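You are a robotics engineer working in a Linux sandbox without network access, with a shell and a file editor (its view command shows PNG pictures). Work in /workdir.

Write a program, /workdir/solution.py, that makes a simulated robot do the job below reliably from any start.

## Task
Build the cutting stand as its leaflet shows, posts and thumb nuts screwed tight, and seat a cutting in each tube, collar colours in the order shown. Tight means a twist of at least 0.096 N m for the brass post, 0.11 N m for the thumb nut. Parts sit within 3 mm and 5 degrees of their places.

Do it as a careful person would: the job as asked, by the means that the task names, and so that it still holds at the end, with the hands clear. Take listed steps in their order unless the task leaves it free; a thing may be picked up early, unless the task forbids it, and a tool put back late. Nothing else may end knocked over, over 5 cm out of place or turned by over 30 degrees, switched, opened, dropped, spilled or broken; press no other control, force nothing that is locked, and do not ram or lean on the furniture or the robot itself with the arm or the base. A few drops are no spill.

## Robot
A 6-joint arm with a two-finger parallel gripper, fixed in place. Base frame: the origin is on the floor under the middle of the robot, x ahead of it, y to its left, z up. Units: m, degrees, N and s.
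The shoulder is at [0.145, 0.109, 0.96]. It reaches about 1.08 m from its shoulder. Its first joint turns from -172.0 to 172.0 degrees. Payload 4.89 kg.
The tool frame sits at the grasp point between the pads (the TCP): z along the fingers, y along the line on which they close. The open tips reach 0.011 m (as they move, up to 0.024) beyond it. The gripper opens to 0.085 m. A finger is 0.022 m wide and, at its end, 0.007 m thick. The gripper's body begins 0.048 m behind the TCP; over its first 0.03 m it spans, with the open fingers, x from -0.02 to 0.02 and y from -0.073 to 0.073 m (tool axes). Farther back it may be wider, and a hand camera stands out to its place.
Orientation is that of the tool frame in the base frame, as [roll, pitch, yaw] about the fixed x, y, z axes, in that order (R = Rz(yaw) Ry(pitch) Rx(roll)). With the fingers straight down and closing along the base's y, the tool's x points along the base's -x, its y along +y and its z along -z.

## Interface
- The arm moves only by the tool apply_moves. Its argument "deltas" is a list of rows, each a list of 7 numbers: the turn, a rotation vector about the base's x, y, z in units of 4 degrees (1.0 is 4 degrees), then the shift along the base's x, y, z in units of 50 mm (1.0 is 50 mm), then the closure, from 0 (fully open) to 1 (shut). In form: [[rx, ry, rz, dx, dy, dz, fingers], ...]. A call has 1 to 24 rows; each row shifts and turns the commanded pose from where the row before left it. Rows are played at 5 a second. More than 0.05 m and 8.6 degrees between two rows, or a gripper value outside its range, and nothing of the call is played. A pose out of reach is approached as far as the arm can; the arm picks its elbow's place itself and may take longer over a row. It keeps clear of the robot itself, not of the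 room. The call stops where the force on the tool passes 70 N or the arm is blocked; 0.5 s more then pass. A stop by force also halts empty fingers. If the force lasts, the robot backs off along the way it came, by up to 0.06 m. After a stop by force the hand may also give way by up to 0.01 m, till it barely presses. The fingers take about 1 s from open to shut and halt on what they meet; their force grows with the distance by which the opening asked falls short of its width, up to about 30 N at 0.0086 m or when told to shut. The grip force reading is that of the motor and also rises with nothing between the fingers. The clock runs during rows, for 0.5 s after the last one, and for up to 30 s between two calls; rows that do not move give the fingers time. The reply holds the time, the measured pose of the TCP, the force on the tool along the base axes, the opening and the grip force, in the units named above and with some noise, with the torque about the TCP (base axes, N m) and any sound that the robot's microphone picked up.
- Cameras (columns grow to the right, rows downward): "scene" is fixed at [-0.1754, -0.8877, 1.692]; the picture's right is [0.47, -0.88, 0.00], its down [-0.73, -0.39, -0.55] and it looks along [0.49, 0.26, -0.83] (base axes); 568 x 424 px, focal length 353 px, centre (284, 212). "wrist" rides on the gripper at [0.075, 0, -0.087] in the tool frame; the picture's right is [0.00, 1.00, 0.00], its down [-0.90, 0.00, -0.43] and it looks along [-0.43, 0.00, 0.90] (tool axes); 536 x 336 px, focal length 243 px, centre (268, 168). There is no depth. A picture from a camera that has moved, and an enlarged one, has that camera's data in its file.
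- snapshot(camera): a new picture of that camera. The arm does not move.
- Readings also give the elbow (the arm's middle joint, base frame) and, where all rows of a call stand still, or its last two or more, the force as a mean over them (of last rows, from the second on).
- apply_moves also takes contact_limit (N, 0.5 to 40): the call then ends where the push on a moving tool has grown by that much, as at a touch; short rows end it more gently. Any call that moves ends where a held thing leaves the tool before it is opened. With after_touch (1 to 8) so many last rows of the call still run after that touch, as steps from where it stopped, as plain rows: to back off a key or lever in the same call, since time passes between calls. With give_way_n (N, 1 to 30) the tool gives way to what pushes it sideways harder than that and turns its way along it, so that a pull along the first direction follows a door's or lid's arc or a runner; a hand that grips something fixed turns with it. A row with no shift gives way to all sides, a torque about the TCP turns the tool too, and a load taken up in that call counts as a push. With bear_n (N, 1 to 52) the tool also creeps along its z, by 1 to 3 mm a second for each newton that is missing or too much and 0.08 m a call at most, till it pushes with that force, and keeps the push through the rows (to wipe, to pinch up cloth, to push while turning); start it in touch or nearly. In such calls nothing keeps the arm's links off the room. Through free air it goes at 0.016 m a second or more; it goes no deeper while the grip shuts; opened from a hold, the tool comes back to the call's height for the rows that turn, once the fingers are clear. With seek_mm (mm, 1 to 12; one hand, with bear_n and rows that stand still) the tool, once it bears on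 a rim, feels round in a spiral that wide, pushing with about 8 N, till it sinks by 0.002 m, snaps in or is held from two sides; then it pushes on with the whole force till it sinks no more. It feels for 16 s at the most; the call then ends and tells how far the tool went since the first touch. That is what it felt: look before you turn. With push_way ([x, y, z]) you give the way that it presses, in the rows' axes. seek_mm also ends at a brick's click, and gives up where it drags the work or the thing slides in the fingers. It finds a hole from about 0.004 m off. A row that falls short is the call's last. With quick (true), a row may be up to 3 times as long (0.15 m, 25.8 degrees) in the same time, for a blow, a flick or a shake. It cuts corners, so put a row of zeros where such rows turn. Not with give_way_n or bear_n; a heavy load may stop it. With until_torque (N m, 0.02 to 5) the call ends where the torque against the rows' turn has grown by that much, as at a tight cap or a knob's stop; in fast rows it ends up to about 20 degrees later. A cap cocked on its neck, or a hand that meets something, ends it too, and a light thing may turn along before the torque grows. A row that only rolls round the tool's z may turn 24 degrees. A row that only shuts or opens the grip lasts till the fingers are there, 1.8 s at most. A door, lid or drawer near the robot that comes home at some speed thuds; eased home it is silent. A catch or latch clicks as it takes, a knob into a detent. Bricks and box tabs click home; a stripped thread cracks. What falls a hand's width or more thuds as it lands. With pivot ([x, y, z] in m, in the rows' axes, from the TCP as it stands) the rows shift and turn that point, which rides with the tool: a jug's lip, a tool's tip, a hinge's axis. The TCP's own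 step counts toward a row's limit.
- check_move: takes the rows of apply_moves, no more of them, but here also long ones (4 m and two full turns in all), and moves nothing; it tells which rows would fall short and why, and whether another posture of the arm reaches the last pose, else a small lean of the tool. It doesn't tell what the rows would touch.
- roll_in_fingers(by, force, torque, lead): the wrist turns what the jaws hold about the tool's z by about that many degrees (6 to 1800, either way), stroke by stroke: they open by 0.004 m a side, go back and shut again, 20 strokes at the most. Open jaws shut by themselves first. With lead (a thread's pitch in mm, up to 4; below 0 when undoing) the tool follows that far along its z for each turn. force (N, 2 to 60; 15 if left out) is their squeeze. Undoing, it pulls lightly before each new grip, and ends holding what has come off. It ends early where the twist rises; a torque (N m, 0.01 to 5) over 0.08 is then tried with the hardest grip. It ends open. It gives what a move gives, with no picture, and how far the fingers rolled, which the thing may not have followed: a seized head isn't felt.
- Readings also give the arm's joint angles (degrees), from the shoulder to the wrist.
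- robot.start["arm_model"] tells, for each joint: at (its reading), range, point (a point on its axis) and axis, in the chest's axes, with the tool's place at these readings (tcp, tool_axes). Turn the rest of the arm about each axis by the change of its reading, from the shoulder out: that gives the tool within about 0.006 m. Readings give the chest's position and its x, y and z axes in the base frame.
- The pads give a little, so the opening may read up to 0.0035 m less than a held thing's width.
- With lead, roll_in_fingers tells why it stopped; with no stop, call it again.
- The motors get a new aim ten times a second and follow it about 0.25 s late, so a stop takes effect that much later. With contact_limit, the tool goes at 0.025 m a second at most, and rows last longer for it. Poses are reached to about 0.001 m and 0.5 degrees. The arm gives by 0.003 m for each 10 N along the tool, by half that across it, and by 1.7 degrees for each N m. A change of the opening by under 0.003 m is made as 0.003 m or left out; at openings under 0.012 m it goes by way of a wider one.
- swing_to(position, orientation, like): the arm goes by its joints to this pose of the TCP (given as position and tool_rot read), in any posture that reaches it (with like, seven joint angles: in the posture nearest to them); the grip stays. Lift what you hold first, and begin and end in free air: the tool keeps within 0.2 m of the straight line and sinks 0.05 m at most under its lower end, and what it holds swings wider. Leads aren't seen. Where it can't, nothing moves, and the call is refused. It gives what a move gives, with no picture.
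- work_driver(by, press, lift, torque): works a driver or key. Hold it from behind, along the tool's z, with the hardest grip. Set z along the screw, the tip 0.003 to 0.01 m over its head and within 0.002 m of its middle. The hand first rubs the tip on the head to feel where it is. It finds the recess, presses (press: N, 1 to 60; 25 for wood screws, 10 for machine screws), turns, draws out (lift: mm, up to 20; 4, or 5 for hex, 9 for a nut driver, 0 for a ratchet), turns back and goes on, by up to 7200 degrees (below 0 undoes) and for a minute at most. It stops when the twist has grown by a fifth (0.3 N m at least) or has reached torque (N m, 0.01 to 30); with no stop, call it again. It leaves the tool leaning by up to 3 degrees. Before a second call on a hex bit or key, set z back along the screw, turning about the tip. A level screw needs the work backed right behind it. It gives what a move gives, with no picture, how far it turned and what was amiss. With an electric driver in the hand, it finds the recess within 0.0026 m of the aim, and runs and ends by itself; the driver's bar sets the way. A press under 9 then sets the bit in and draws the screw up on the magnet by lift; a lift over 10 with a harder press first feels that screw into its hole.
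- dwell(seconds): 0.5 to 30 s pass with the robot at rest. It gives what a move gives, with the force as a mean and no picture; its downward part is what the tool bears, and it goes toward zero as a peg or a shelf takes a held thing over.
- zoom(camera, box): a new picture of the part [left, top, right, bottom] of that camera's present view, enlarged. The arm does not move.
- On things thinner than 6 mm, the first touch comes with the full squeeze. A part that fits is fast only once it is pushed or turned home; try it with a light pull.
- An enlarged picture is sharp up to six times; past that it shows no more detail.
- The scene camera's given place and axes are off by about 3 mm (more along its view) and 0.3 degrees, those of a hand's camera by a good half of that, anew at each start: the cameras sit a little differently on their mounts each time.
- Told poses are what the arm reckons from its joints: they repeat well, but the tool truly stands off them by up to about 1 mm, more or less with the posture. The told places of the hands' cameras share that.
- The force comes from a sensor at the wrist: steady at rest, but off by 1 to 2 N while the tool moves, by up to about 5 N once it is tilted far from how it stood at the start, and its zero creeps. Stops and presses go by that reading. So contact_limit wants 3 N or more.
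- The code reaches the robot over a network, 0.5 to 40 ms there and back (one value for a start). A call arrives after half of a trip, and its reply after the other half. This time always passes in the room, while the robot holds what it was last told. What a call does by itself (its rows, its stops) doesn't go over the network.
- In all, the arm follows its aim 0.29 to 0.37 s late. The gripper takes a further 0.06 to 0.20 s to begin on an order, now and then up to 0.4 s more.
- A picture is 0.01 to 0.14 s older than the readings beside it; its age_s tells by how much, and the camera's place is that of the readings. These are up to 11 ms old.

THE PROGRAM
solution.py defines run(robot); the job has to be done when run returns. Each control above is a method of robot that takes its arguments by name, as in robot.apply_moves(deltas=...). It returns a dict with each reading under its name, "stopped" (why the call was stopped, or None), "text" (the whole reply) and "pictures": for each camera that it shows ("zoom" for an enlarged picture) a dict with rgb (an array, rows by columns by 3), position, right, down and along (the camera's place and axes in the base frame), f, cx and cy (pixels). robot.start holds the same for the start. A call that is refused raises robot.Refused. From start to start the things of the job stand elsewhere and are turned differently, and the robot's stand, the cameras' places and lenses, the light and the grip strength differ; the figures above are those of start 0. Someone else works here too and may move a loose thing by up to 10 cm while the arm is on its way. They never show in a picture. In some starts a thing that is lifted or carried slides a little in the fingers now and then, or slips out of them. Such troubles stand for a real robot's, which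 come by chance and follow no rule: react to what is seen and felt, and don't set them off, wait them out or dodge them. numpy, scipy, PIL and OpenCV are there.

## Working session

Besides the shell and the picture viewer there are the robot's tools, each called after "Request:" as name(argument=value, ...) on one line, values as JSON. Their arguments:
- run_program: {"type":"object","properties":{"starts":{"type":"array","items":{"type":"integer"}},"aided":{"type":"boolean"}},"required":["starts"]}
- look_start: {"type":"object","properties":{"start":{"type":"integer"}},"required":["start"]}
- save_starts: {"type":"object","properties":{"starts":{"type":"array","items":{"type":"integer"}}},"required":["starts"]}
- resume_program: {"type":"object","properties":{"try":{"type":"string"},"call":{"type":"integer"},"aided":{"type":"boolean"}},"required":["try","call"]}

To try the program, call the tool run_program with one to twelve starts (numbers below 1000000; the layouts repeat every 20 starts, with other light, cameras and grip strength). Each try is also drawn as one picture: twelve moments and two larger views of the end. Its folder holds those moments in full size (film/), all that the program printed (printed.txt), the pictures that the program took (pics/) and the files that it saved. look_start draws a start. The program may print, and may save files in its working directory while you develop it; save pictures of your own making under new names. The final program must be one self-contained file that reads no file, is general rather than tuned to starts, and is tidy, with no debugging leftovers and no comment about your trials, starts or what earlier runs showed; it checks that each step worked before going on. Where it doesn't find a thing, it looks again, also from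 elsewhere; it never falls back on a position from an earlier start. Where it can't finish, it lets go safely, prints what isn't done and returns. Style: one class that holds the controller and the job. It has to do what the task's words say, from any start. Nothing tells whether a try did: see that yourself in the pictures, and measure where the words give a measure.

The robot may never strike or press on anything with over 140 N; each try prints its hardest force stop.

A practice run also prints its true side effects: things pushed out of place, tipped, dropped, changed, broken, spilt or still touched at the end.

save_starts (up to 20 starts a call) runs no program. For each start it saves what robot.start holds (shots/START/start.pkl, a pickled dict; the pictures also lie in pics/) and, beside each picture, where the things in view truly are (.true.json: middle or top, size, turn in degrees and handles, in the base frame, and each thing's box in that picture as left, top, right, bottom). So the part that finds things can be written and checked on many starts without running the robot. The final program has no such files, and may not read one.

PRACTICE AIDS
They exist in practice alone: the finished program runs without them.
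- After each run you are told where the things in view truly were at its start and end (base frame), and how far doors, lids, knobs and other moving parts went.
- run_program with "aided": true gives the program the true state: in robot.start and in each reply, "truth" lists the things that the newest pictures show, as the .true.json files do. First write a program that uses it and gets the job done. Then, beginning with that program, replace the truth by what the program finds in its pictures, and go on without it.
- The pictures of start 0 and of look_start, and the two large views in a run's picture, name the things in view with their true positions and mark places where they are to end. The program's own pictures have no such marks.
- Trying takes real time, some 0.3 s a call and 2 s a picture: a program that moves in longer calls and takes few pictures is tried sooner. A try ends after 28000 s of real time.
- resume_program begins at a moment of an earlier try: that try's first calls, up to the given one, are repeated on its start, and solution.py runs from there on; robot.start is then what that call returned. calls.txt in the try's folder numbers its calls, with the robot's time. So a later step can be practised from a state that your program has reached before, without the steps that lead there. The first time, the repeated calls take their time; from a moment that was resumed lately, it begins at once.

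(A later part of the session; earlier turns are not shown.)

```bash
cd /workdir && sed -n 1,420p job.py
```

```text
DOWN = np.diag([-1.0, 1.0, -1.0])
CLEAR = TABLE + 0.185
STUDS = (-0.141, 0.141)
WELLS = (-0.1, -0.05, 0.0, 0.05, 0.1)
TINTS = {"yellow": (1, 0.85, 0.36), "white": (1, 0.97, 0.96), "red": (1, 0.43, 0.4), "blue": (0.52, 0.65, 1),
         "orange": (1, 0.58, 0.3), "brass": (1, 0.7, 0.24)}
COLLARS = ("yellow", "white", "red", "blue", "orange")
TIGHT = 0.135
IN_PLACE = 0.0025

# Lengths in m. half: of the part's length and breadth; rest: height of its origin over the base's top as
# laid out; seat: the same when built; tips, low, high: heights of the fingertips in a grip and of the part's
# ends over the origin; entry: how far it goes into its place; thread: how much of that is screwed;
# lift: how far up it is free of its holder; slide: how far it can slide down and still be held.
Kind = make_dataclass("Kind", "name shape skin width half rest seat tips low high entry thread lift slide".split(),
                      eq=False)
POSTS = Kind("post", POST, stroke((0.009, 0, 0.01), (0.009, 0, 0.06), 12),
             0.018, (0.009, 0.009), 0.002, 0.0, 0.04, 0.0, 0.091, 0.012, 0.004, 0.03, 0.05)
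NUTS = Kind("thumb nut", NUT, np.vstack([arc(0.008, 0.016), arc(0.013, 0.01, -60, 60)]),
            0.026, (0.013, 0.013), 0.002, 0.082, 0.004, 0.0, 0.016, 0.009, 0.006, 0.03, 0.011)
RAILS = Kind("rail", RAIL, None,
             0.044, (0.155, 0.022), 0.022, 0.082, -0.017, -0.012, 0.0, 0.021, 0.0, 0.03, 0.016)
TUBES = Kind("tube", TUBE, None,
             0.027, (0.0135, 0.0135), 0.002, -0.008, 0.092, 0.0, 0.105, 0.09, 0.0, 0.115, 0.012)
CUTTINGS = Kind("cutting", COLLAR, np.vstack([arc(0.015, 0.0065, -70, 70), arc(0.012, 0.013, -90, 90)]),
                0.03, (0.015, 0.03), 0.077, 0.097, 0.002, -0.066, 0.055, 0.066, 0.0, 0.13, 0.008)
Step = namedtuple("Step", "kind x colour")
Posture = namedtuple("Posture", "reach swing roll")
HAND = np.array([(0, y, z) for y in (-0.04, 0.04) for z in (0.02,)] + [(0, y, -0.05) for y in (-0.075, 0.075)]
                + list(product((0.06, 0.1), (-0.03, 0.03), (-0.07, -0.11)))
                + list(product((-0.045, 0.045), (-0.045, 0.045), (-0.09, -0.18))))


class Unfinished(Exception):
    """A step could not be done."""


class Slipped(Exception):
    """The held part has moved in the fingers or left them."""


def tool(heading, lean=0.0):
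    """The hand with its camera looking along heading and its fingers leaning that way from straight down."""
    return spin("z", heading) @ spin("y", -lean) @ DOWN


def closure(width):
    return float(np.clip(1 - width / 0.085, 0, 1))


def bounds(kind):
    return (-kind.half[0], -kind.half[1], kind.low), (*kind.half, kind.high)


def title(step):
    return f"{step.colour or ''} {step.kind.name} at {1000 * step.x:+.0f} mm".strip()


class StandBuilder:
    """Drives the arm and builds the cutting stand."""

    def __init__(self, robot):
        self.robot = robot
        self.reply = dict(robot.start)
        self.fingers = 0.0
        self.lens = robot.start["pictures"]["wrist"]
        self.mount = self.hand.inverse().times(camera_pose(self.lens))
        self.root = robot.start["chest position"] + np.array(robot.start["arm_model"]["point"][0])
        self.base = self.leaflet = self.white = self.middle = self.row = self.held = self.source = None
        self.survey_views, self.stock, self.surveys, self.misses = [], {}, 0, 0
        self.steps, self.built = [], []

    # The arm

    def call(self, control, **arguments):
        self.reply.update(getattr(self.robot, control)(**arguments))
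        if self.held and control == "apply_moves" and "left the tool" in (self.reply["stopped"] or ""):
            raise Slipped
        return self.reply["stopped"]

    @property
    def hand(self):
        return Pose(np.array(self.reply["position"]), spin("xyz", self.reply["tool_rot"]))

    def azimuth(self, point):
        return bearing(point - self.root)

    def posture(self, hand):
        """The reach (m) and the swing toward the robot's body that are left at this pose, and the wrist's roll."""
        wrist = hand.at(0, 0, -0.242) - self.root
        swing = bearing(wrist) - np.degrees(np.arcsin(0.134 / max(np.hypot(*wrist[:2]), 0.2)))
        across = spin("z", swing)[:, 1]
        link = unit(np.cross(hand.R[:, 2], across))
        roll = np.degrees(np.arctan2(hand.R[:, 2] @ np.cross(hand.R[:, 0], link), -link @ hand.R[:, 0]))
        arm = wrist - 0.1 * link - 0.134 * across
        stretch = np.linalg.norm(arm)
        shoulder = np.degrees(np.arccos(arm[2] / stretch) - np.arccos(min((stretch + 0.027 / stretch) / 0.85, 1)))
        return Posture(0.811 - stretch, swing + np.interp(shoulder, [22, 42, 50], [104, 113, 120]), roll)

    def load(self):
        """The corners of the hand and of what it holds, in the hand's frame."""
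        if self.held is None:
            return HAND
        kind, inside = self.held
        return np.vstack([HAND, [inside.at(*corner) for corner in product(*zip(*bounds(kind)))]])

    def room(self, hand):
        """How far the hand and its load are from coming too near the leaflet."""
        if self.leaflet is None:
            return 1.0
        q = (hand.p + self.load() @ hand.R.T - self.leaflet.p) @ self.leaflet.R
        gap = np.c_[np.abs(q[:, 0]) - 0.21, q[:, 1] - 0.3, q[:, 2]]
        return float(np.linalg.norm(np.maximum(gap, 0), axis=1).min() + min(gap.max(1).min(), 0)) - 0.012

    def feasible(self, hand, slack=0.0):
        reach, swing, roll = self.posture(hand)
        return min(reach, self.room(hand)) > -slack and swing > 0 and abs(roll) < 168

    def play(self, poses, rest=0, stride=0.042, **options):
        """Send the hand through these poses in straight pieces; tells why it stopped, if it did."""
        rows, before = [], self.hand
        for pose in poses:
            turn = Rotation.from_matrix(pose.R @ before.R.T).as_rotvec(degrees=True)
            shift = pose.p - before.p
            count = int(max(np.linalg.norm(shift) / stride, np.linalg.norm(turn) / 8.2)) + 1
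            rows += [[*(turn / count / 4), *(shift / count / 0.05), self.fingers]] * count
            before = pose
        rows = np.array(rows + [[0] * 6 + [self.fingers]] * rest, float).tolist()
        for first in range(0, len(rows), 24):
            if self.call("apply_moves", deltas=rows[first:first + 24], **options):
                break
        return self.reply["stopped"]

    def shift(self, vector, **options):
        return self.play([Pose(self.hand.p + vector, self.hand.R)], **options)

    def feel(self, height, limit=5, stride=0.005):
        """Go straight up or down to this height, or till the hand meets something; tells whether it did."""
        return bool(self.shift((height - self.hand.p[2]) * UP, stride=stride, contact_limit=limit))

    def settle(self, goal):
        """Go to the goal and work off what the joints' friction leaves of the way."""
        self.play([goal])
        for _ in range(3):
            hand = self.hand
            turn = Rotation.from_matrix(goal.R @ hand.R.T)
            if np.linalg.norm((goal.p - hand.p)[:2]) < 0.0006 and np.degrees(turn.magnitude()) < 0.4:
                break
            self.play([Pose(hand.p + 0.7 * (goal.p - hand.p), (turn ** 0.7).as_matrix() @ hand.R)])

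    def cruise(self, turn):
        """The height at which the hand and its load pass over everything but the leaflet."""
        return CLEAR - min((self.load() @ turn.T)[:, 2].min(), -0.024)

    def travel(self, goal, rest=0):
        """Go up, across and down to the goal, clear of the leaflet; tells whether the hand got there."""
        ends = []
        for pose in (self.hand, goal):
            angles = Rotation.from_matrix(pose.R @ DOWN).as_euler("ZYX", degrees=True)
            middle = self.azimuth(pose.p) - 10 - self.posture(pose).roll
            angles[0] = middle + wrap(angles[0] - middle)
            ends.append(np.r_[pose.p, angles])
        high = [np.r_[end[:2], max(end[2], self.cruise(spin("ZYX", end[3:]) @ DOWN)), end[3:]] for end in ends]
        path = []
        for a, b in zip([ends[0]] + high, high + [ends[1]]):
            count = int(np.ceil(max(np.linalg.norm((b - a)[:3]) / 0.04, np.linalg.norm((b - a)[3:]) / 8)))
            path += [self.eased(Pose(q[:3], spin("ZYX", q[3:]) @ DOWN)) for q in np.linspace(a, b, count + 1)[1:]]
        if self.play(path[:-1] + [goal], rest):
            raise Unfinished("the arm was stopped on its way: " + str(self.reply["stopped"]))
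        return np.linalg.norm(self.hand.p - goal.p) < 0.006

    def eased(self, hand):
        """The pose, drawn in as far as the reach, the robot's body and the leaflet demand."""
        for _ in range(80):
            reach, swing, _ = self.posture(hand)
            if swing < -0.5:
                hand = hand.swung(self.root, 0.5)
            elif min(reach, self.room(hand)) < -0.002:
                hand = Pose(hand.p + 0.004 * unit((self.root - hand.p) * [1, 1, 0]), hand.R)
            else:
                break
        return hand

    def grip(self, width):
        self.fingers = closure(width)
        for _ in range(3):
            if not self.play([], 1):
                break
        return self.reply["grip_width"]

    # The eyes

    def picture(self, point, half):
        """A picture by the hand's camera, enlarged to show half (m) above and below the point."""
        x, y, z = self.hand.times(self.mount).inverse().at(*point)
        size, scale = np.array(self.lens["rgb"].shape[1::-1], float), self.lens["f"] / max(z, 0.01)
        extent = size / 2 * np.clip(2 * half * scale / size[1], 1 / 6, 1)
        middle = np.clip([self.lens["cx"] + scale * x, self.lens["cy"] + scale * y], extent, size - extent)
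        self.call("zoom", camera="wrist", box=[*(middle - extent).tolist(), *(middle + extent).tolist()])
        return View(self.reply["pictures"]["zoom"], self.hand, self.mount, self.reply["grip_width"])

    def viewpoint(self, point, heading, distance, slant):
        """A pose from which the camera sees the point along heading, at least this slanted; or None."""
        for extra in range(0, 41, 4):
            turn = tool(heading, max(slant + extra - 16, 0))
            sight = tool(heading, slant + extra)[:, 2]
            hand = Pose(point - distance * sight - turn @ self.mount.p, turn)
            hand = Pose(hand.p + sight * min(0, (self.cruise(turn) - hand.p[2]) / sight[2]), turn)
            if self.feasible(hand) and self.room(hand) > 0.02:
                return hand
        return None

    def look(self, point, headings, distance, slant, half, count=1):
        """Pictures of the point along the first few of these headings that the arm can take."""
        views = []
        for heading in headings:
            hand = self.viewpoint(point, heading, distance, slant)
            if hand is not None and len(views) < count and self.travel(hand, 2):
                views.append(self.picture(point, half))
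        return views

    def survey(self):
        """Look over the whole work area, each time from other places."""
        skew = (15, -20, 35)[self.surveys % 3]
        self.surveys += 1
        self.survey_views, self.stock = [], {}
        for radius, way in ((0.56, 1), (0.78, -1)):
            for offset in (-27 * way, 0, 27 * way):
                azimuth = self.azimuth(self.middle) + offset
                point = self.root * [1, 1, 0] + spin("z", azimuth)[:, 0] * radius + (TABLE + 0.04) * UP
                self.survey_views += self.look(point, (azimuth + way * skew, azimuth), 0.42, 18, 1)

    def shade(self, views, kind, pose):
        """For each named colour, the share of the part's skin that has it."""
        skin = Shape(kind.skin, True)
        seen = np.vstack([colours([view], outline(skin, *pose, view.eye)[0]) for view in views])
        tints = tint(seen, self.white)
        return {name: np.sum(np.linalg.norm(tints - value, axis=1) < 0.19) / max(len(tints), 1)
                for name, value in TINTS.items()}

    def has_colour(self, views, kind, pose, colour):
        if kind.skin is None:
            return True
        shares = self.shade(views, kind, pose)
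        if kind is CUTTINGS:
            return shares[colour] > 0.2 and colour == max(COLLARS, key=shares.get)
        return shares["brass"] > 0.3

    def search(self, views, kind, centre, radius, colour=None, step=0.002):
        """The upright parts of this kind that the views show around the centre, the clearest first."""
        if kind is RAILS:
            found = find_slabs(views, RAIL, centre, radius)
        else:
            found = find_upright(views, kind.shape, centre, radius, 3 + int(25 * radius), step)
        return [(score, pose) for score, pose in found if score > 0.4 and self.has_colour(views, kind, pose, colour)]

    def on_stand(self, point):
        return bool(np.all(np.abs(self.base.inverse().at(*point)[:2]) < (0.16, 0.04)))

    # The base and the leaflet

    def find_base(self):
        """Find the leaflet and the base, and find out from the base how the hand's camera truly sits."""
        scene = self.robot.start["pictures"]["scene"]
        scene = View(scene, camera_pose(scene), Pose(np.zeros(3), np.eye(3)))
        self.middle = scene.hit(scene.centre, TABLE * UP)
        for _ in range(4):
            self.survey()
            for _, guess in find_slabs(self.survey_views, BASE, self.middle + 0.021 * UP, 0.55, 2):
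                score, leaflet = find_leaflet(self.survey_views[3:], guess)
                self.note("leaflet", score, leaflet)
                if score > 0.6:
                    self.leaflet = leaflet
                    if self.measure_base(guess):
                        return
                    break
        raise Unfinished("the base and its leaflet were not found")

    def measure_base(self, guess):
        azimuth = self.azimuth(guess.p)
        views = self.look(guess.p, azimuth + np.array([140, 70]), 0.3, 8, 0.17, 2)
        views += self.look(guess.p, [azimuth], 0.3, 45, 0.17)
        views += self.look(guess.p, azimuth - np.array([70, 140]), 0.3, 8, 0.17, 2)
        views += self.look(guess.p, [azimuth], 0.45, 15, 0.17)
        pose = find_slabs(views, BASE, guess.p, 0.2)[0][1]
        self.fingers = closure(0.05)
        for heading in (None, pose.yaw, pose.yaw + 180):
            if heading is not None:
                hand = Pose(pose.raised(0.06).p, tool(heading))
                if not self.feasible(hand):
                    continue
                self.travel(hand, 2)
                views.append(self.picture(pose.p, 1))
            pose = fit(views, BASE, pose, (0.005, 0.005, 0.005, 0, 0, 0.02), (0.006, 0.004, 0.002, 0.001, 0.0006),
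                       (0.002, 0.002, 0.002, 0.004, 0.004, 0.004))
            self.note("base", min(rating([view], BASE, pose) for view in views), pose, views[0].mount.p * 1000)
            if min(rating([view], BASE, pose) for view in views) < 0.5:
                return False
        self.base, self.mount = pose, views[0].mount
        for view in self.survey_views:
            view.remount(self.mount)
        spots = [pose.at(x, y, 0) for x in np.linspace(-0.12, 0.12, 13) for y in (-0.026, 0.026)]
        self.white = np.median(colours(views, np.array(spots)), 0)
        return True

    def find_front(self):
        """Turn the base's frame so that its nameplate is on the side of negative y."""
        for distance in (0.3, 0.36):
            for base in sorted((self.base, self.base.turned(180)),
                               key=lambda pose: -pose.R[:, 1] @ (pose.p - self.root)):
                for view in self.look(base.at(0, -0.0375, -0.011), base.yaw + np.array([90, 65, 115]), distance, 35, 0.06):
                    plate, beside = (colours([view], np.array([base.at(s * x, -0.038, z) for x in xs for s in (-1, 1)
                                                               for z in (-0.008, -0.011, -0.014)]))
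                                     for xs in (np.linspace(0.002, 0.03, 8), np.linspace(0.048, 0.07, 8)))
                    if min(len(plate), len(beside)) < 10:
                        continue
                    blue = tint(np.median(plate, 0), np.median(beside, 0))[2]
                    self.note("plate", blue)
                    if blue < 0.75 or blue > 0.92:
                        self.base = base if blue < 0.75 else base.turned(180)
                        return
        raise Unfinished("the nameplate was not made out")

    def read_order(self):
        """The collar colours, from left to right as the leaflet's last two drawings show them."""
        spots = np.array([[(x + 0.0137 * k + dx, y - 0.00194 * k + dy, 0) for x, y in ((-0.0776, 0.0752), (0.0229, 0.081))
                           for dx in (-0.0025, 0.0025) for dy in (-0.001, 0.001)] for k in range(5)])
        wanted = np.array([TINTS[name] for name in COLLARS])
        for skew, slant in ((0, 48), (-15, 40), (15, 40)):
            for view in self.look(self.leaflet.at(0, 0.08, 0), self.leaflet.yaw + 90 + skew + np.array([0, -25, 25]),
                                  0.38, slant, 0.075):
                costs = dict.fromkeys(permutations(range(5)), np.inf)
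                for dx, dy in product(np.arange(-0.005, 0.0051, 0.001), np.arange(-0.007, 0.0071, 0.001)):
                    pixels = view.project(self.leaflet.p + (spots + (dx, dy, 0)) @ self.leaflet.R.T)
                    tints = tint(view.sample(view.light, pixels), self.white)
                    misses = np.linalg.norm(tints[:, :, None] - wanted, axis=3).mean(1)
                    for order in costs:
                        costs[order] = min(costs[order], misses[range(5), order].mean())
                best, second = sorted(costs, key=costs.get)[:2]
                self.note("order", [COLLARS[i] for i in best], costs[best], costs[second])
                if costs[best] < 0.15 and costs[second] > costs[best] + 0.025:
                    return [COLLARS[i] for i in best]
        raise Unfinished("the order of the collars could not be read from the leaflet")

    def seat(self, step):
        return Pose(self.base.at(step.x, 0, step.kind.seat), self.base.R)

    def stand_shape(self, base, view):
        """The edges of the stand as built so far that the view would show, in the base's frame."""
        edges, boxes = [BASE.edges], []
        for kind, x, _ in self.built:
            top = {POSTS.name: arc(0.009, 0.07), RAILS.name: RAIL.edges, NUTS.name: arc(0.012, 0.016)}.get(kind.name)
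            if top is not None:
                edges.append(top + (x, 0, kind.seat, 0, 0, 0))
            low, high = bounds(kind)
            low, high = (*low[:2], max(low[2], -0.012)), (*high[:2], 0.068 if kind is POSTS else high[2])
            boxes.append((Pose(base.at(x, 0, kind.seat), base.R), (low, high)))
        if self.held:
            boxes.append((view.carrier.times(self.held[1]), bounds(self.held[0])))
        edges = np.vstack(edges)
        points = base.p + edges[:, :3] @ base.R.T
        shown = view.shows(view.project(points)[None])[0]
        for box in boxes:
            shown &= ~hidden(points, view.eye, box)
        return Shape(edges[shown], False)

    def across(self):
        """The headings from which the stand is seen best, the robot's own side first."""
        azimuth = self.azimuth(self.base.p)
        return [*sorted(self.base.yaw + np.array([90, -90]), key=lambda heading: abs(wrap(heading - azimuth))), azimuth]

    def fit_stand(self, view, guess):
        """The pose of the stand near the guess that suits the view best, and its rating."""
        shape = self.stand_shape(guess, view)
        if len(shape.edges) < 26:
            return 0.0, guess
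        pose = fit([view], shape, guess, (0.003, 0.003, 0, 0, 0, 0.02))
        return rating([view], shape, pose), pose

    def measure_stand(self):
        """Take the stand's pose anew from a close look at each of its ends."""
        ends = []
        for x in STUDS:
            for view in self.look(self.base.at(0.8 * x, 0, 0.04), self.across(), 0.24, 14, 0.09):
                score, pose = self.fit_stand(view, self.base)
                ends += [pose.at(x, 0, 0)] * (score > 0.6)
        if len(ends) == 2:
            self.base = Pose(np.mean(ends, 0), spin("z", bearing(ends[1] - ends[0])))
        self.note("measured", len(ends), self.base)

    def check_stand(self):
        """Look at the stand from its side, follow it if it has been moved, and return the view."""
        for attempt, aside in enumerate((0, 0, 0.11, -0.11, 0.11, -0.11)):
            for view in self.look(self.base.at(aside, 0, 0.04), np.roll(self.across(), -(attempt // 4)),
                                  0.34 if attempt else 0.28, 14, 1 if attempt else 0.12):
                guesses = [self.base]
                if attempt:
                    turns = [self.base.turned(yaw).R for yaw in range(-36, 37, 3)]
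                    guesses += [pose for _, pose in find_turned([view], self.stand_shape(self.base, view), self.base.p,
                                                                0.13, 0.004, turns, (0.005, 0.005, 0, 0, 0, 0.03), 4)]
                score, pose = max((self.fit_stand(view, guess) for guess in guesses), key=lambda item: item[0])
                self.note("stand", score, pose)
                if score > 0.6:
                    if max(np.linalg.norm(pose.at(x, 0, 0) - self.base.at(x, 0, 0)) for x in STUDS) > 0.0025:
                        self.base = pose
                        self.measure_stand()
                    return view
        raise Unfinished("the stand is no longer to be seen")

    def comfort(self, base):
        """The least margin of reach or of room that the upright hand has in screwing on this base."""
        hands = [Pose(base.at(x, 0, z), tool(heading)) for x in STUDS for z in (0.064, 0.135) for heading in range(0, 360, 30)]
        return min(min(self.posture(hand).reach, self.room(hand)) for hand in hands)

    def free_table(self, points):
        """Whether the survey shows bare table, or the base itself, at all these points."""
        for point in points:
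            if not self.on_stand(point):
```

```bash
cd /workdir && sed -n 420,820p job.py; cat hooks.py
```

```text
            if not self.on_stand(point):
                seen = colours(self.survey_views, point[None]) / self.white
                if not len(seen) or np.median(seen.max(1)) > 0.4:
                    return False
        return True

    def bring_base_within_reach(self):
        """Slide the base by the least that lets the hand work upright over all of it."""
        if self.comfort(self.base) > 0:
            return
        rim = np.r_[BASE.edges[80::3, :3] * (1.03, 1.15, 1)] - 0.021 * UP
        options = []
        for distance, way, turn in product(np.arange(0, 0.046, 0.015), range(-60, 61, 20), range(-24, 25, 4)):
            pose = Pose(self.base.p - distance * spin("z", self.azimuth(self.base.p) + way)[:, 0],
                        spin("z", turn) @ self.base.R)
            options.append((distance + abs(turn) / 600 - 10 * min(self.comfort(pose) - 0.004, 0), pose))
        goal = next((pose for _, pose in sorted(options, key=lambda item: item[0])
                     if self.free_table(pose.p + rim @ pose.R.T)), self.base)
        self.note("slide", self.comfort(self.base), self.comfort(goal), self.base, goal)
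        self.check_stand()
        holds = [Pose(np.array([x, 0, 0.002]), tool(heading, lean)) for x in (0, -0.04, 0.04) for lean in (0, 15)
                 for heading in (0, 180)]
        for hold in holds:
            start = self.base.times(hold)
            if all(self.feasible(hand) for hand in (start, start.raised(0.03), goal.times(hold))):
                self.fingers = 0.0
                self.travel(start.raised(0.03))
                self.settle(start.raised(0.025))
                if not self.feel(start.p[2]) and self.grip(0) > 0.07:
                    self.play([goal.times(hold)])
                    self.base = self.hand.times(hold.inverse())
                    self.base = Pose(np.r_[self.base.p[:2], goal.p[2]], spin("z", self.base.yaw))
                self.grip(0.085)
                self.shift(0.03 * UP)
                break
        self.check_stand()

    # Taking a part

    def candidates(self, kind, colour):
        """Where the last survey shows such parts, the nearest first."""
        key = kind.name, colour
        if key not in self.stock:
            centre = np.r_[self.middle[:2], self.base.p[2] + kind.rest]
            found = [item for item in self.search(self.survey_views, kind, centre, 0.55, colour, 0.003)
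                     if not self.on_stand(item[1].p)]
            self.note("stock", key, [(round(score, 2), pose.p) for score, pose in found])
            wanted = 1 if colour else sum(step.kind is kind and step not in self.built for step in self.steps)
            self.stock[key] = sorted((pose for _, pose in found[:wanted]),
                                     key=lambda pose: np.linalg.norm(pose.p - self.root))
            self.stock[key] += [pose for _, pose in found[wanted:wanted + 2]]
        return self.stock[key]

    def find_row(self):
        """The way that the row of cuttings runs, away from the robot; their leaves stand across it."""
        for _ in range(3):
            places = np.array([pose.p for colour in COLLARS for pose in self.candidates(CUTTINGS, colour)[:1]])
            for a, b in permutations(places, 2):
                way = unit(b - a)
                if way @ (a - self.root) > 0 and np.sum(np.abs(np.cross(places - a, way)[:, 2]) < 0.006) > 3:
                    inline = places[np.abs(np.cross(places - a, way)[:, 2]) < 0.006]
                    line = np.linalg.svd(inline - inline.mean(0))[2][0]
                    self.row = bearing(line * np.sign(line @ way))
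                    return
            self.survey()
        raise Unfinished("the row of cuttings was not found")

    def grasps(self, step, pose):
        """The poses in which the hand can take the part and also put it in its place, the plainest first."""
        kind, azimuth = step.kind, self.azimuth(pose.p)
        if kind is RAILS:
            ways = [(pose.yaw + flip, sign * lean, x) for lean in range(0, 36, 5)
                    for x in (0, -0.025, 0.025, -0.05, 0.05) for flip, sign in product((180, 0), (1, -1))]
        elif kind is CUTTINGS:
            ways = [(pose.yaw + flip, sign * lean, 0) for lean in range(0, 16, 3)
                    for flip, sign in product((90, -90), (1, -1))]
        else:
            ways = [(azimuth + (0, 60, -60)[self.misses % 3], 0, 0)]
            ways += [(azimuth + flip, lean * sign, 0) for lean in range(0, 31, 4) for flip, sign in ((0, 1), (150, -1))]
        for heading, lean, x in ways:
            turn = tool(heading, lean)
            tips = pose.at(x, 0, kind.tips + 0.011 * abs(turn[2, 0]))
            hand = Pose(tips - 0.024 * turn[:, 2], turn)
            if (self.feasible(hand) and self.feasible(hand.raised(max(kind.lift, kind.high - kind.tips + 0.012)))
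                    and self.placings(step, hand.inverse().times(pose))):
                yield hand

    def refine(self, views, kind, pose):
        """The pose close to this one that suits all the views best, and its rating in the last of them."""
        if kind is RAILS:
            pose = fit(views, RAIL, pose, (0.003, 0.003, 0, 0, 0, 0.02))
        else:
            pose = Pose(next((found.p for _, found in find_upright(views, kind.shape, pose.p, 0.008, 1, 0.001)), pose.p),
                        pose.R)
        return rating(views[-1:], kind.shape, pose), pose

    def close_up(self, kind, pose):
        return self.picture(pose.at(0, 0, kind.high / 2), 0.17 if kind is RAILS else 0.052)

    def take(self, step, guess):
        """Look closely at the part, close the fingers on it and lift it; tells whether they hold it."""
        kind, azimuth = step.kind, self.azimuth(guess.p)
        self.fingers = closure(kind.width + (0.012 if kind is CUTTINGS else 0.02))
        headings = guess.yaw + np.array([0, 180, 90, -90]) if kind is CUTTINGS else (azimuth + 50, azimuth)
        views = self.look(guess.p + kind.high / 2 * UP, headings, 0.22, 22, 0.17 if kind is RAILS else 0.06)
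        found = self.search(views, kind, guess.p, 0.2 if kind is RAILS else 0.026, step.colour) if views else []
        self.note("close", kind, *(found[0] if found else ()))
        if not found:
            return False
        seen = found[0][1] if kind is RAILS else Pose(found[0][1].p, guess.R)
        hand, drop = next(self.grasps(step, seen), None), kind.high - kind.tips + 0.01
        if hand is None or not self.travel(hand.raised(drop), 2):
            return False
        score, pose = self.refine(views + [self.close_up(kind, seen)], kind, seen)
        self.note("over", kind, score, pose)
        if score < 0.4:
            return False
        hand = pose.times(seen.inverse().times(hand))
        self.settle(hand.raised(drop))
        if self.feel(hand.p[2]):
            self.misses += 1
            self.shift(drop * UP)
            return False
        self.settle(hand)
        inside = self.hand.inverse().times(pose)
        width = self.grip(0.024 if kind is CUTTINGS else 0)
        self.note("grip", kind, width, self.reply["finger_force"], self.reply["ft_force"])
        if not -0.007 * (kind is CUTTINGS) - 0.003 < width - kind.width < 0.003:
            self.misses += 1
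            self.let_go(kind)
            return False
        self.held, self.source = (kind, Pose(inside.p * [1, 0, 1], inside.R)), pose
        self.shift(kind.lift * UP, rest=2)
        self.check_hold()
        return True

    def shows_leaves(self, view, pose):
        stem = np.array([pose.at(0, 0, z) + y * self.hand.R[:, 1] for y in (-0.003, 0, 0.003)
                         for z in np.linspace(0.03, 0.05, 12)])
        tints = np.vstack([tint(colours([view], stem), self.white), np.ones((1, 3))]).astype(np.float32)
        hue, strength, _ = cv2.cvtColor(tints[None], cv2.COLOR_RGB2HSV)[0].T
        return np.mean((strength > 0.3) & (np.abs(hue - 32) > 26)) > 0.33

    def check_hold(self):
        """Make sure that the part is still in the fingers, and follow it if it has slid or tilted in them."""
        kind, inside = self.held
        pose = self.hand.times(inside)
        view = self.picture(pose.at(0, 0, kind.high / 2), 0.17 if kind is RAILS else max(kind.high / 2, 0.028))
        if self.reply["grip_width"] < 0.003 or kind is CUTTINGS and not self.shows_leaves(view, pose):
            self.note("lost", kind, self.reply["grip_width"])
            self.held = None
            raise Slipped
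        shape = SQUEEZED_COLLAR if kind is CUTTINGS else kind.shape
        axis, across = pose.R[:, 2], self.hand.R[:, 1]
        pads = Pose(pose.at(0, 0, kind.tips + 0.006), np.c_[np.cross(across, axis), across, axis])
        shape = Shape(shape.edges - (0, 0, kind.tips + 0.006, 0, 0, 0), shape.round)
        slides, guesses = np.arange(-0.003, kind.slide, 0.0007), []
        for tilt in range(-12, 13, 3) if kind is RAILS else (0,):
            turn = pads.R @ spin("y", tilt)
            places = pads.p - slides[:, None] * turn[:, 2]
            guesses.append(Pose(places[likeness([view], shape, places, turn, 0.0005).argmax()], turn))
        same = rating([view], shape, fit([view], shape, pads, (0.0005, 0.0005, 0.0005, 0, 0, 0), (0.0015, 0.0007)))
        score, moved = ranked([view], shape, [fit([view], shape, guess, (0.0003, 0.0005, 0.002, 0, 0.03 * (kind is RAILS), 0))
                                              for _, guess in ranked([view], shape, guesses)[:3]])[0]
        change = pads.inverse().times(moved)
        adopt = score > max(same + 0.12, 0.5) and (abs(change.p[2]) > 0.002 or abs(change.R[0, 2]) > 0.025)
        self.note("held", kind, same, score, change.p * 1000, float(np.degrees(change.R[0, 2])), "ADOPT" if adopt else "-", pose)
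        if adopt:
            pose = moved.times(pads.inverse().times(pose))
            self.held = kind, self.hand.inverse().times(pose)

    def fetch(self, step):
        for _ in range(4):
            stock = self.candidates(step.kind, step.colour)
            while stock:
                guess = stock.pop(0)
                if self.take(step, guess.turned(self.row) if step.kind is CUTTINGS else guess):
                    return
            self.survey()
        raise Unfinished(f"the {title(step)} could not be picked up")

    def let_go(self, kind):
        self.held = None
        self.grip(kind.width + (0.008 if kind is CUTTINGS else 0.014))
        self.shift((kind.high - kind.tips + 0.015) * UP, rest=2)

    # Putting a part in its place

    def placings(self, step, inside, slack=0.0):
        """The poses of the hand that have a part held like this in its seat, the best first."""
        kind, own = step.kind, bearing(inside.R.T[:, 1]) - 90
        yaws = {TUBES: (0, 180, 90, -90), POSTS: (90, -90, 0, 180), NUTS: (90, -90, 0, 180)}.get(kind)
        hands = [self.seat(step).turned(yaw).times(inside.inverse()) for yaw in (np.array(yaws) - own if yaws else (0, 180))]
        hands = [hand for hand in hands if all(self.feasible(hand.raised(z), slack) for z in (0, kind.entry + 0.022))]
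        return sorted(hands[:2], key=lambda hand: abs(self.posture(hand).roll + 70 * bool(kind.thread)))

    def over_seat(self, step):
        for hand in self.placings(step, self.held[1], 0.005):
            return hand
        raise Unfinished(f"the place of the {title(step)} is out of reach")

    def start_thread(self):
        """Turn the held post or nut while pressing it on; tells whether it then withstands a light pull."""
        axis = self.hand.times(self.held[1]).p
        turns = takewhile(self.feasible, (self.hand.swung(axis, -8 * k) for k in range(1, 21)))
        self.play([self.hand] * 3 + list(turns), bear_n=5, give_way_n=1, push_way=[0, 0, -1])
        height = self.hand.p[2]
        self.feel(height + 0.006, 6, 0.001)
        self.note("started", self.hand.p[2] - height, self.reply["ft_force"], self.reply["joint angles"][-1])
        return self.hand.p[2] < height + 0.002

    def insert(self, step):
        """Bring the held part over its place and lower it in; tells whether it went in and bears there."""
        kind = step.kind
        self.check_stand()
        self.check_hold()
        if not self.travel(self.over_seat(step).raised(kind.entry + 0.022), 2):
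            return False
        self.check_hold()
        hand = self.over_seat(step)
        down = hand.p[2] + kind.thread
        self.settle(hand.raised(kind.entry + 0.008))
        nudges = [(0.0016, 0), (-0.0016, 0), (0, 0.0016), (0, -0.0016), (0.003, 0), (-0.003, 0)]
        for attempt in range(7 if kind is CUTTINGS else 4):
            if attempt and kind is CUTTINGS:
                self.shift(0.005 * UP)
                self.settle(Pose(np.r_[hand.at(*nudges[attempt - 1], 0)[:2], self.hand.p[2]], hand.R))
            if kind is CUTTINGS or attempt < 2:
                touched = self.feel(down - 0.009, 4 if kind is CUTTINGS else 5 + 5 * attempt)
            else:
                self.play([], 3, bear_n=8, seek_mm=2 * attempt, push_way=[0, 0, -1])
            self.note("lowered", kind, attempt, self.hand.p - hand.p, self.reply["ft_force"], bool(touched))
            height = self.hand.p[2] - down
            if height < 0.0018:
                if touched and height > (-0.0028 if kind.thread else -0.007) and (not kind.thread or self.start_thread()):
                    return True
                break
        self.shift((hand.p[2] + kind.entry + 0.02 - self.hand.p[2]) * UP)
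        self.measure_stand()
        return False

    def is_tight(self):
        """Twist the gripped post or nut a little further; tells whether it resists as it must."""
        twists = []
        for _ in range(14):
            self.play([Pose(self.hand.p, spin("z", -0.6) @ self.hand.R)], 2)
            twists.append(self.reply["torque"][2])
            if twists[-1] > TIGHT:
                break
        self.note("twist", twists)
        return twists[-1] > TIGHT

    def screw(self, step):
        """Turn the post or nut that sits on its thread down till it is tight."""
        kind, seat = step.kind, self.seat(step)
        hand = Pose(seat.raised(kind.tips + 0.024 + kind.thread).p, tool(bearing(self.hand.R[:, 1]) - 90))
        gripped, self.held = self.held, None
        if not gripped or self.hand.R[2, 2] > -0.9995 or abs(self.hand.p[2] - hand.p[2]) > 0.0025:
            if gripped:
                self.let_go(kind)
            self.fingers = closure(kind.width + 0.014)
            over = hand.raised(kind.high - kind.tips + 0.008)
            if np.linalg.norm(over.p - self.hand.p) > 0.06:
                self.travel(over)
            self.settle(over)
            self.feel(hand.p[2])
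        for _ in range(7):
            stopped = self.call("roll_in_fingers", by=1440, force=15, torque=0.2, lead=1.0)
            self.note("rolled", kind, self.reply["fingers rolled"], bool(stopped), self.hand.p - seat.p)
            if stopped and abs(self.grip(0) - kind.width) > 0.003:
                raise Slipped
            if stopped and self.is_tight():
                return
        raise Unfinished(f"the {title(step)} does not come tight")

    def offset(self, step, view):
        """Where the view shows the step's part near its seat, and how far off that is; or None."""
        seat = self.seat(step)
        if step.kind is RAILS:
            found = [self.refine([view], RAILS, seat)]
        else:
            found = self.search([view], step.kind, seat.p, 0.008, step.colour, 0.001)
        self.note("placed", step.kind, *(found[0] if found else ()), found and (found[0][1].p - seat.p) * 1000)
        if found and found[0][0] > 0.4:
            return np.linalg.norm(found[0][1].p - seat.p)
        return None

    def inspect(self, step):
        """Look at the step's seat from up to two sides; the least offset seen, or None for an empty seat."""
        offsets = []
        self.check_stand()
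        for flip in (90, -90):
            headings = self.base.yaw + flip + np.array([0, 35, -35])
            for view in self.look(self.seat(step).at(0, 0, step.kind.high / 2), headings, 0.2, 24,
                                  0.17 if step.kind is RAILS else 0.052):
                offsets.append(self.offset(step, view))
            if offsets and offsets[-1] is not None and offsets[-1] < IN_PLACE:
                break
        return min((offset for offset in offsets if offset is not None), default=None)

    def finish(self, step):
        """Fasten and release the part that has gone into its seat; tells whether it sits as it should."""
        if step.kind.thread:
            self.screw(step)
        self.let_go(step.kind)
        offset = self.offset(step, self.close_up(step.kind, self.seat(step)))
        if offset is None or offset > IN_PLACE:
            offset = self.inspect(step)
        if offset is not None and offset < IN_PLACE:
            return True
        if step.kind.thread:
            raise Unfinished(f"the {title(step)} is tight but not seen in its place")
        if offset is not None:
            self.take(step, self.seat(step))
        return False

    def recover(self, step):
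        """After a slip: go on with the part if it is still held, else look where it may have come down.

        Tells whether it has dropped into its seat.
        """
        if self.held:
            self.play([], 3)
            self.check_hold()
            return False
        self.fingers = closure(step.kind.width + 0.02)
        over_seat = np.linalg.norm((self.hand.p - self.seat(step).p)[:2]) < 0.03
        if over_seat and self.inspect(step) is not None:
            return True
        if not self.take(step, self.source):
            self.survey()
        return False

    def mount_part(self, step):
        slipped = False
        for _ in range(10):
            try:
                seated = slipped and self.recover(step)
                slipped = False
                if not seated and not self.held:
                    self.fetch(step)
                if (seated or self.insert(step)) and self.finish(step):
                    self.built.append(step)
                    return
            except Slipped:
                self.note("SLIPPED", step.kind, self.hand.p)
                slipped = True
        raise Unfinished(f"the {title(step)} does not go into its place")

    # The job

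    def build(self):
        self.play([self.eased(self.hand)])
        self.find_base()
        self.find_front()
        order = self.read_order()
        for kind, places in ((POSTS, STUDS), (RAILS, (0.0,)), (NUTS, STUDS), (TUBES, WELLS)):
            self.steps += [Step(kind, x, None) for x in places]
        cuttings = [Step(CUTTINGS, x, colour) for x, colour in zip(WELLS, order)]
        self.steps += cuttings
        self.bring_base_within_reach()
        for step in self.steps:
            if step is cuttings[0]:
                self.find_row()
            self.mount_part(step)
        view = self.check_stand()
        for step in cuttings:
            offset = self.offset(step, view)
            if offset is None or offset > IN_PLACE:
                offset = self.inspect(step)
            if offset is None or offset > IN_PLACE:
                self.built.remove(step)
                if offset is not None:
                    self.take(step, self.seat(step))
                self.mount_part(step)

    def withdraw(self):
        """Put a held part back where it came from, and take the hand clear."""
        try:
            if self.held:
                kind, inside = self.held
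                self.travel(self.source.times(inside.inverse()).raised(kind.lift + 0.01))
                self.feel(self.hand.p[2] - kind.lift - 0.02)
                self.let_go(kind)
        except (Slipped, Unfinished):
            self.held = None
        self.grip(self.reply["grip_width"] + 0.012)
        self.play([self.eased(Pose(np.r_[self.hand.p[:2], z], self.hand.R)) for z in (CLEAR + 0.03, CLEAR + 0.1)
                   if z > self.hand.p[2]])

    def work(self):
        try:
            self.build()
            print("The stand is built and the five cuttings are seated.")
        except (Unfinished, Slipped, self.robot.Refused) as trouble:
            left = [title(step) for step in self.steps if step not in self.built]
            print(f"Not finished: {trouble}. Not done: {', '.join(left) if self.steps else 'everything'}.")
        self.withdraw()

    def note(self, *items):
        pass


import sys, pickle, traceback, time
np.set_printoptions(precision=4, suppress=True, linewidth=200)
NAMES = {"post": ("post", 0.0455), "thumb nut": ("nut", 0.008), "rail": ("rail", -0.006), "tube": ("glass", 0.0525), "cutting": ("cutting", -0.007)}


class Dev(StandBuilder):
    def __init__(self, robot):
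        self.n = 0; self.truth = []; self.log = open("log.txt", "w", buffering=1); self.views = []; self.last = {}
        super().__init__(robot)

    def call(self, control, **a):
        self.n += 1
        robot, me = self.robot, self
        class Spy:
            def __getattr__(s, name):
                def f(**a):
                    r = getattr(robot, name)(**a)
                    if r.get("pictures"): me.truth = r.get("truth") or []
                    odd = {k: str(r[k])[:70] for k in ("stopped", "heard", "the tool went since the first touch") if r.get(k)}
                    if "contact_limit" in a and "left" not in odd.get("stopped", "") or name == "roll_in_fingers": odd.pop("stopped", None)
                    if odd or "reach" in r["text"]: print("   !", me.n, name, odd, "REACH" if "reach" in r["text"] else "", r.get("position"), r.get("ft_force"), r.get("grip_width"), file=me.log)
                    return r
                return f
        self.robot = Spy()
        try:
            return super().call(control, **a)
        finally:
            self.robot = robot

    def picture(self, point, half):
        v = super().picture(point, half)
        self.views.append(dict(n=self.n, pic=self.reply["pictures"]["zoom"], hand=tuple(self.hand), w=self.reply["grip_width"], truth=self.truth, mount=tuple(self.mount),
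                               held=self.held and (self.held[0].name, tuple(self.held[1])), base=self.base and tuple(self.base), white=self.white, built=[(s.kind.name, s.x, s.colour) for s in self.built]))
        return v

    def note(self, *items):
        out = []; kind = next((i for i in items if isinstance(i, Kind)), None)
        for i in items:
            if isinstance(i, Kind): out.append(i.name)
            elif isinstance(i, Pose):
                out.append(f"{i.p} yaw {i.yaw:.1f} tilt {np.degrees(np.arccos(min(1, i.R[2, 2]))):.1f}")
                name, h = NAMES[kind.name] if kind else ("base", -0.005)
                ts = [t for t in self.truth if name in t["name"]]
                if ts and items[0] not in ("leaflet", "slide"):
                    c = i.at(0, 0, h); t = min(ts, key=lambda t: np.linalg.norm(c - t["centre"]))
                    e = (c - t['centre']) * 1000
                    if items[0] == "held": e = e @ self.hand.R
                    out.append(f"ERR {e.round(1)} tyaw {t['yaw']} ttilt {t['tilt']}")
                    if items[0] == "held": out.append(f"w {self.reply['grip_width']}")
            elif isinstance(i, float): out.append(f"{i:.3f}")
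            elif isinstance(i, np.ndarray) and np.abs(i).max() > 0.3 and items[0] in ("held", "placed", "base"): out.append(str(i.round(1)))
            else: out.append(str(i))
        print(self.n, self.reply["time"], *out, file=self.log)


def run(robot):
    b = Dev(robot)
    try:
        b.work()
        print(b.n, "calls", b.reply["time"], "s", round(time.process_time()), "cpu")
    except Exception as e:
        traceback.print_exc(file=b.log); print("CRASH", repr(e), len(b.built), b.n)
    b.call("snapshot", camera="scene"); print("TRUTH", [(t["name"], t.get("centre"), t.get("yaw"), t.get("tilt")) for t in b.truth], file=b.log)
    pickle.dump(b.views, open("views.pkl", "wb"))
```

```bash
cd /workdir && cat dv.py; cat drops.py; cat r5.py; ls runs; nproc; free -g
```

```text
from vis import *
from data import *
from geo import grid as montage
import time
np.set_printoptions(precision=4,suppress=True,linewidth=170)
def mk(item,err=np.zeros(6)):
    tag,pic,tr,d=item
    return View(pic,err,Pose(np.array(d['p']),Rotation.from_euler('xyz',d['r'],degrees=True).as_matrix()),d['w'])
def draw(v,shape=None,poses=(),scale=1,mask=False,col=(0,255,0)):
    im=v.rgb.copy()
    if mask: im[v.clear==0]=im[v.clear==0]//2+np.array([0,0,100],np.uint8)
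    im=cv2.resize(im,None,fx=scale,fy=scale,interpolation=cv2.INTER_CUBIC)
    for q in poses:
        s=shape
        if not isinstance(q,Pose): s,q=q
        for u in v.project(outline(s,*q,v.eye)[0]):
            if np.all(np.abs(u)<5000):cv2.circle(im,tuple(int(a) for a in ((u+0.5)*scale-0.5)*16),12,col,-1,cv2.LINE_AA,4)
    return im
def runviews(d):
    out={}
    E=pickle.load(open(f'runs/{d}/views.pkl','rb'))
    for e in E:
        hand=Pose(*e['hand'])
        if 'mount' in e: m=Pose(*E[-1]['mount'])
        else: m=Pose(*E[0]['hand']).inverse().times(camera_pose(E[0]['pic']))
        v=View(e['pic'],hand,m,e['w']);v.truth=e['truth'];v.hand=hand;v.w=e['w'];out[e['n']]=v;v.held=e.get('held')
    if 'mount' not in E[0]:
        l=next(l for l in open(f'runs/{d}/log.txt') if ' base ' in l)
        import re
        m=re.match(r'(\d+) \S+ base \S+ \[(.*?)\] yaw (\S+)',l)
        vs=[out[n] for n in sorted(out) if n<=int(m[1])][6:]
        pose=fit(vs,BASE,Pose(np.array(m[2].split(),float),spin('z',float(m[3]))),(0.005,0.005,0.005,0,0,0.02),(0.006,0.004,0.002,0.001,0.0006),(0.002,0.002,0.002,0.004,0.004,0.004))
        for v in out.values(): v.remount(vs[0].mount); v.base=pose
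    return out


def run(robot):
    b = Dev(robot)
    rng = np.random.default_rng(int(abs(robot.start["position"][0]) * 1e4))
    D = []
    try:
        b.find_base(); b.find_front()
        b.steps = [Step(POSTS, x, None) for x in STUDS] + [Step(NUTS, x, None) for x in STUDS] + [Step(RAILS, 0.0, None)] + [Step(TUBES, x, None) for x in WELLS] + [Step(CUTTINGS, x, c) for x, c in zip(WELLS, COLLARS)]
        b.find_row()
        for k in (POSTS, NUTS, RAILS, TUBES): b.candidates(k, None)
        for i in (2, 0, 5, 10, 3, 1, 6, 11, 12, 4):
            step = b.steps[i]
            try:
                b.fetch(step)
            except (Slipped, Unfinished) as e:
                b.note("fail", repr(e)); b.held = None; continue
            f = rng.choice([0, 0.15, 0.35, 0.6, 0.85])
            way = (b.base.p - b.hand.p) * [1, 1, 0]
            b.travel(Pose(np.r_[(b.hand.p + f * way)[:2], b.cruise(b.hand.R) - (0.06 if f == 0 and step.kind in (POSTS, NUTS, RAILS) else 0)], b.hand.R))
            b.held = None; at = b.hand.p
            b.fingers = closure(step.kind.width + 0.012)
            b.shift(0.1 * unit(way) * (f > 0), rest=5); b.play([], 10)
            point = np.r_[(at + 0.04 * unit(way) * (f > 0))[:2], TABLE + 0.02]
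            az = b.azimuth(point)
            n0 = len(b.views)
            b.fingers = 0.0
            b.look(point, az + np.array([0]), 0.34, 12, 0.2); b.look(point, az + np.array([75, -75]), 0.34, 25, 0.2, 2)
            D.append(dict(kind=step.kind.name, colour=step.colour, point=point, f=f, views=list(range(n0, len(b.views)))))
    except Exception as e:
        traceback.print_exc(file=b.log); print("CRASH", repr(e))
    pickle.dump(b.views, open("views.pkl", "wb")); pickle.dump(D, open("drops.pkl", "wb"))
from dv import *
import pickle
exec(open('job.py').read())
ims=[]
for s,ns in ((114,(396,401,404)),(85,(411,416,419)),(100,None)):
    V=runviews(f'022_start{s}'); E={e['n']:e for e in pickle.load(open(f'runs/022_start{s}/views.pkl','rb'))}
    ns=[int(l.split()[0]) for l in open(f'runs/022_start{s}/log.txt') if 'placed cutting []' in l][:4]
    for n in (ns+ns)[:4]:
        v=V[n]; b=StandBuilder.__new__(StandBuilder); b.white=E[n]['white']; b.base=Pose(*E[n]['base'])
        seat=b.seat(Step(CUTTINGS,.05,'blue'))
        f=find_upright([v],COLLAR,seat.p,0.008,3,0.001)
        print(s,n,round(rating([v],COLLAR,seat),2),[(round(sc,2),((p.p-seat.p)*1000).round(1)) for sc,p in f[:1]],{k:round(float(x),2) for k,x in b.shade([v],CUTTINGS,seat).items()})
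        ims.append(draw(v,COLLAR,[seat]))
montage(ims,4,'view/a.png')
002_start1
003_start16
004_start0
005_start0
006_start16
007_start16
008_start16
009_start16
010_start21
010_start23
010_start25
010_start27
010_start30
010_start35
010_start39
010_start46
011_start20
011_start36
012_start41
012_start42
012_start43
012_start44
012_start45
012_start47
012_start48
012_start59
013_start60
013_start61
013_start62
013_start63
013_start64
013_start65
013_start66
013_start67
013_start68
013_start69
013_start70
013_start79
014_start62
015_start62
016_start62
017_start0
017_start62
018_start66
019_start66
020_start83
020_start85
020_start88
020_start96
021_start85
022_start100
022_start101
022_start102
022_start104
022_start106
022_start107
022_start109
022_start111
022_start114
022_start115
022_start85
022_start99
2
               total        used        free      shared  buff/cache   available
Mem:               3           0           3           0           0           3
Swap:              0           0           0
```

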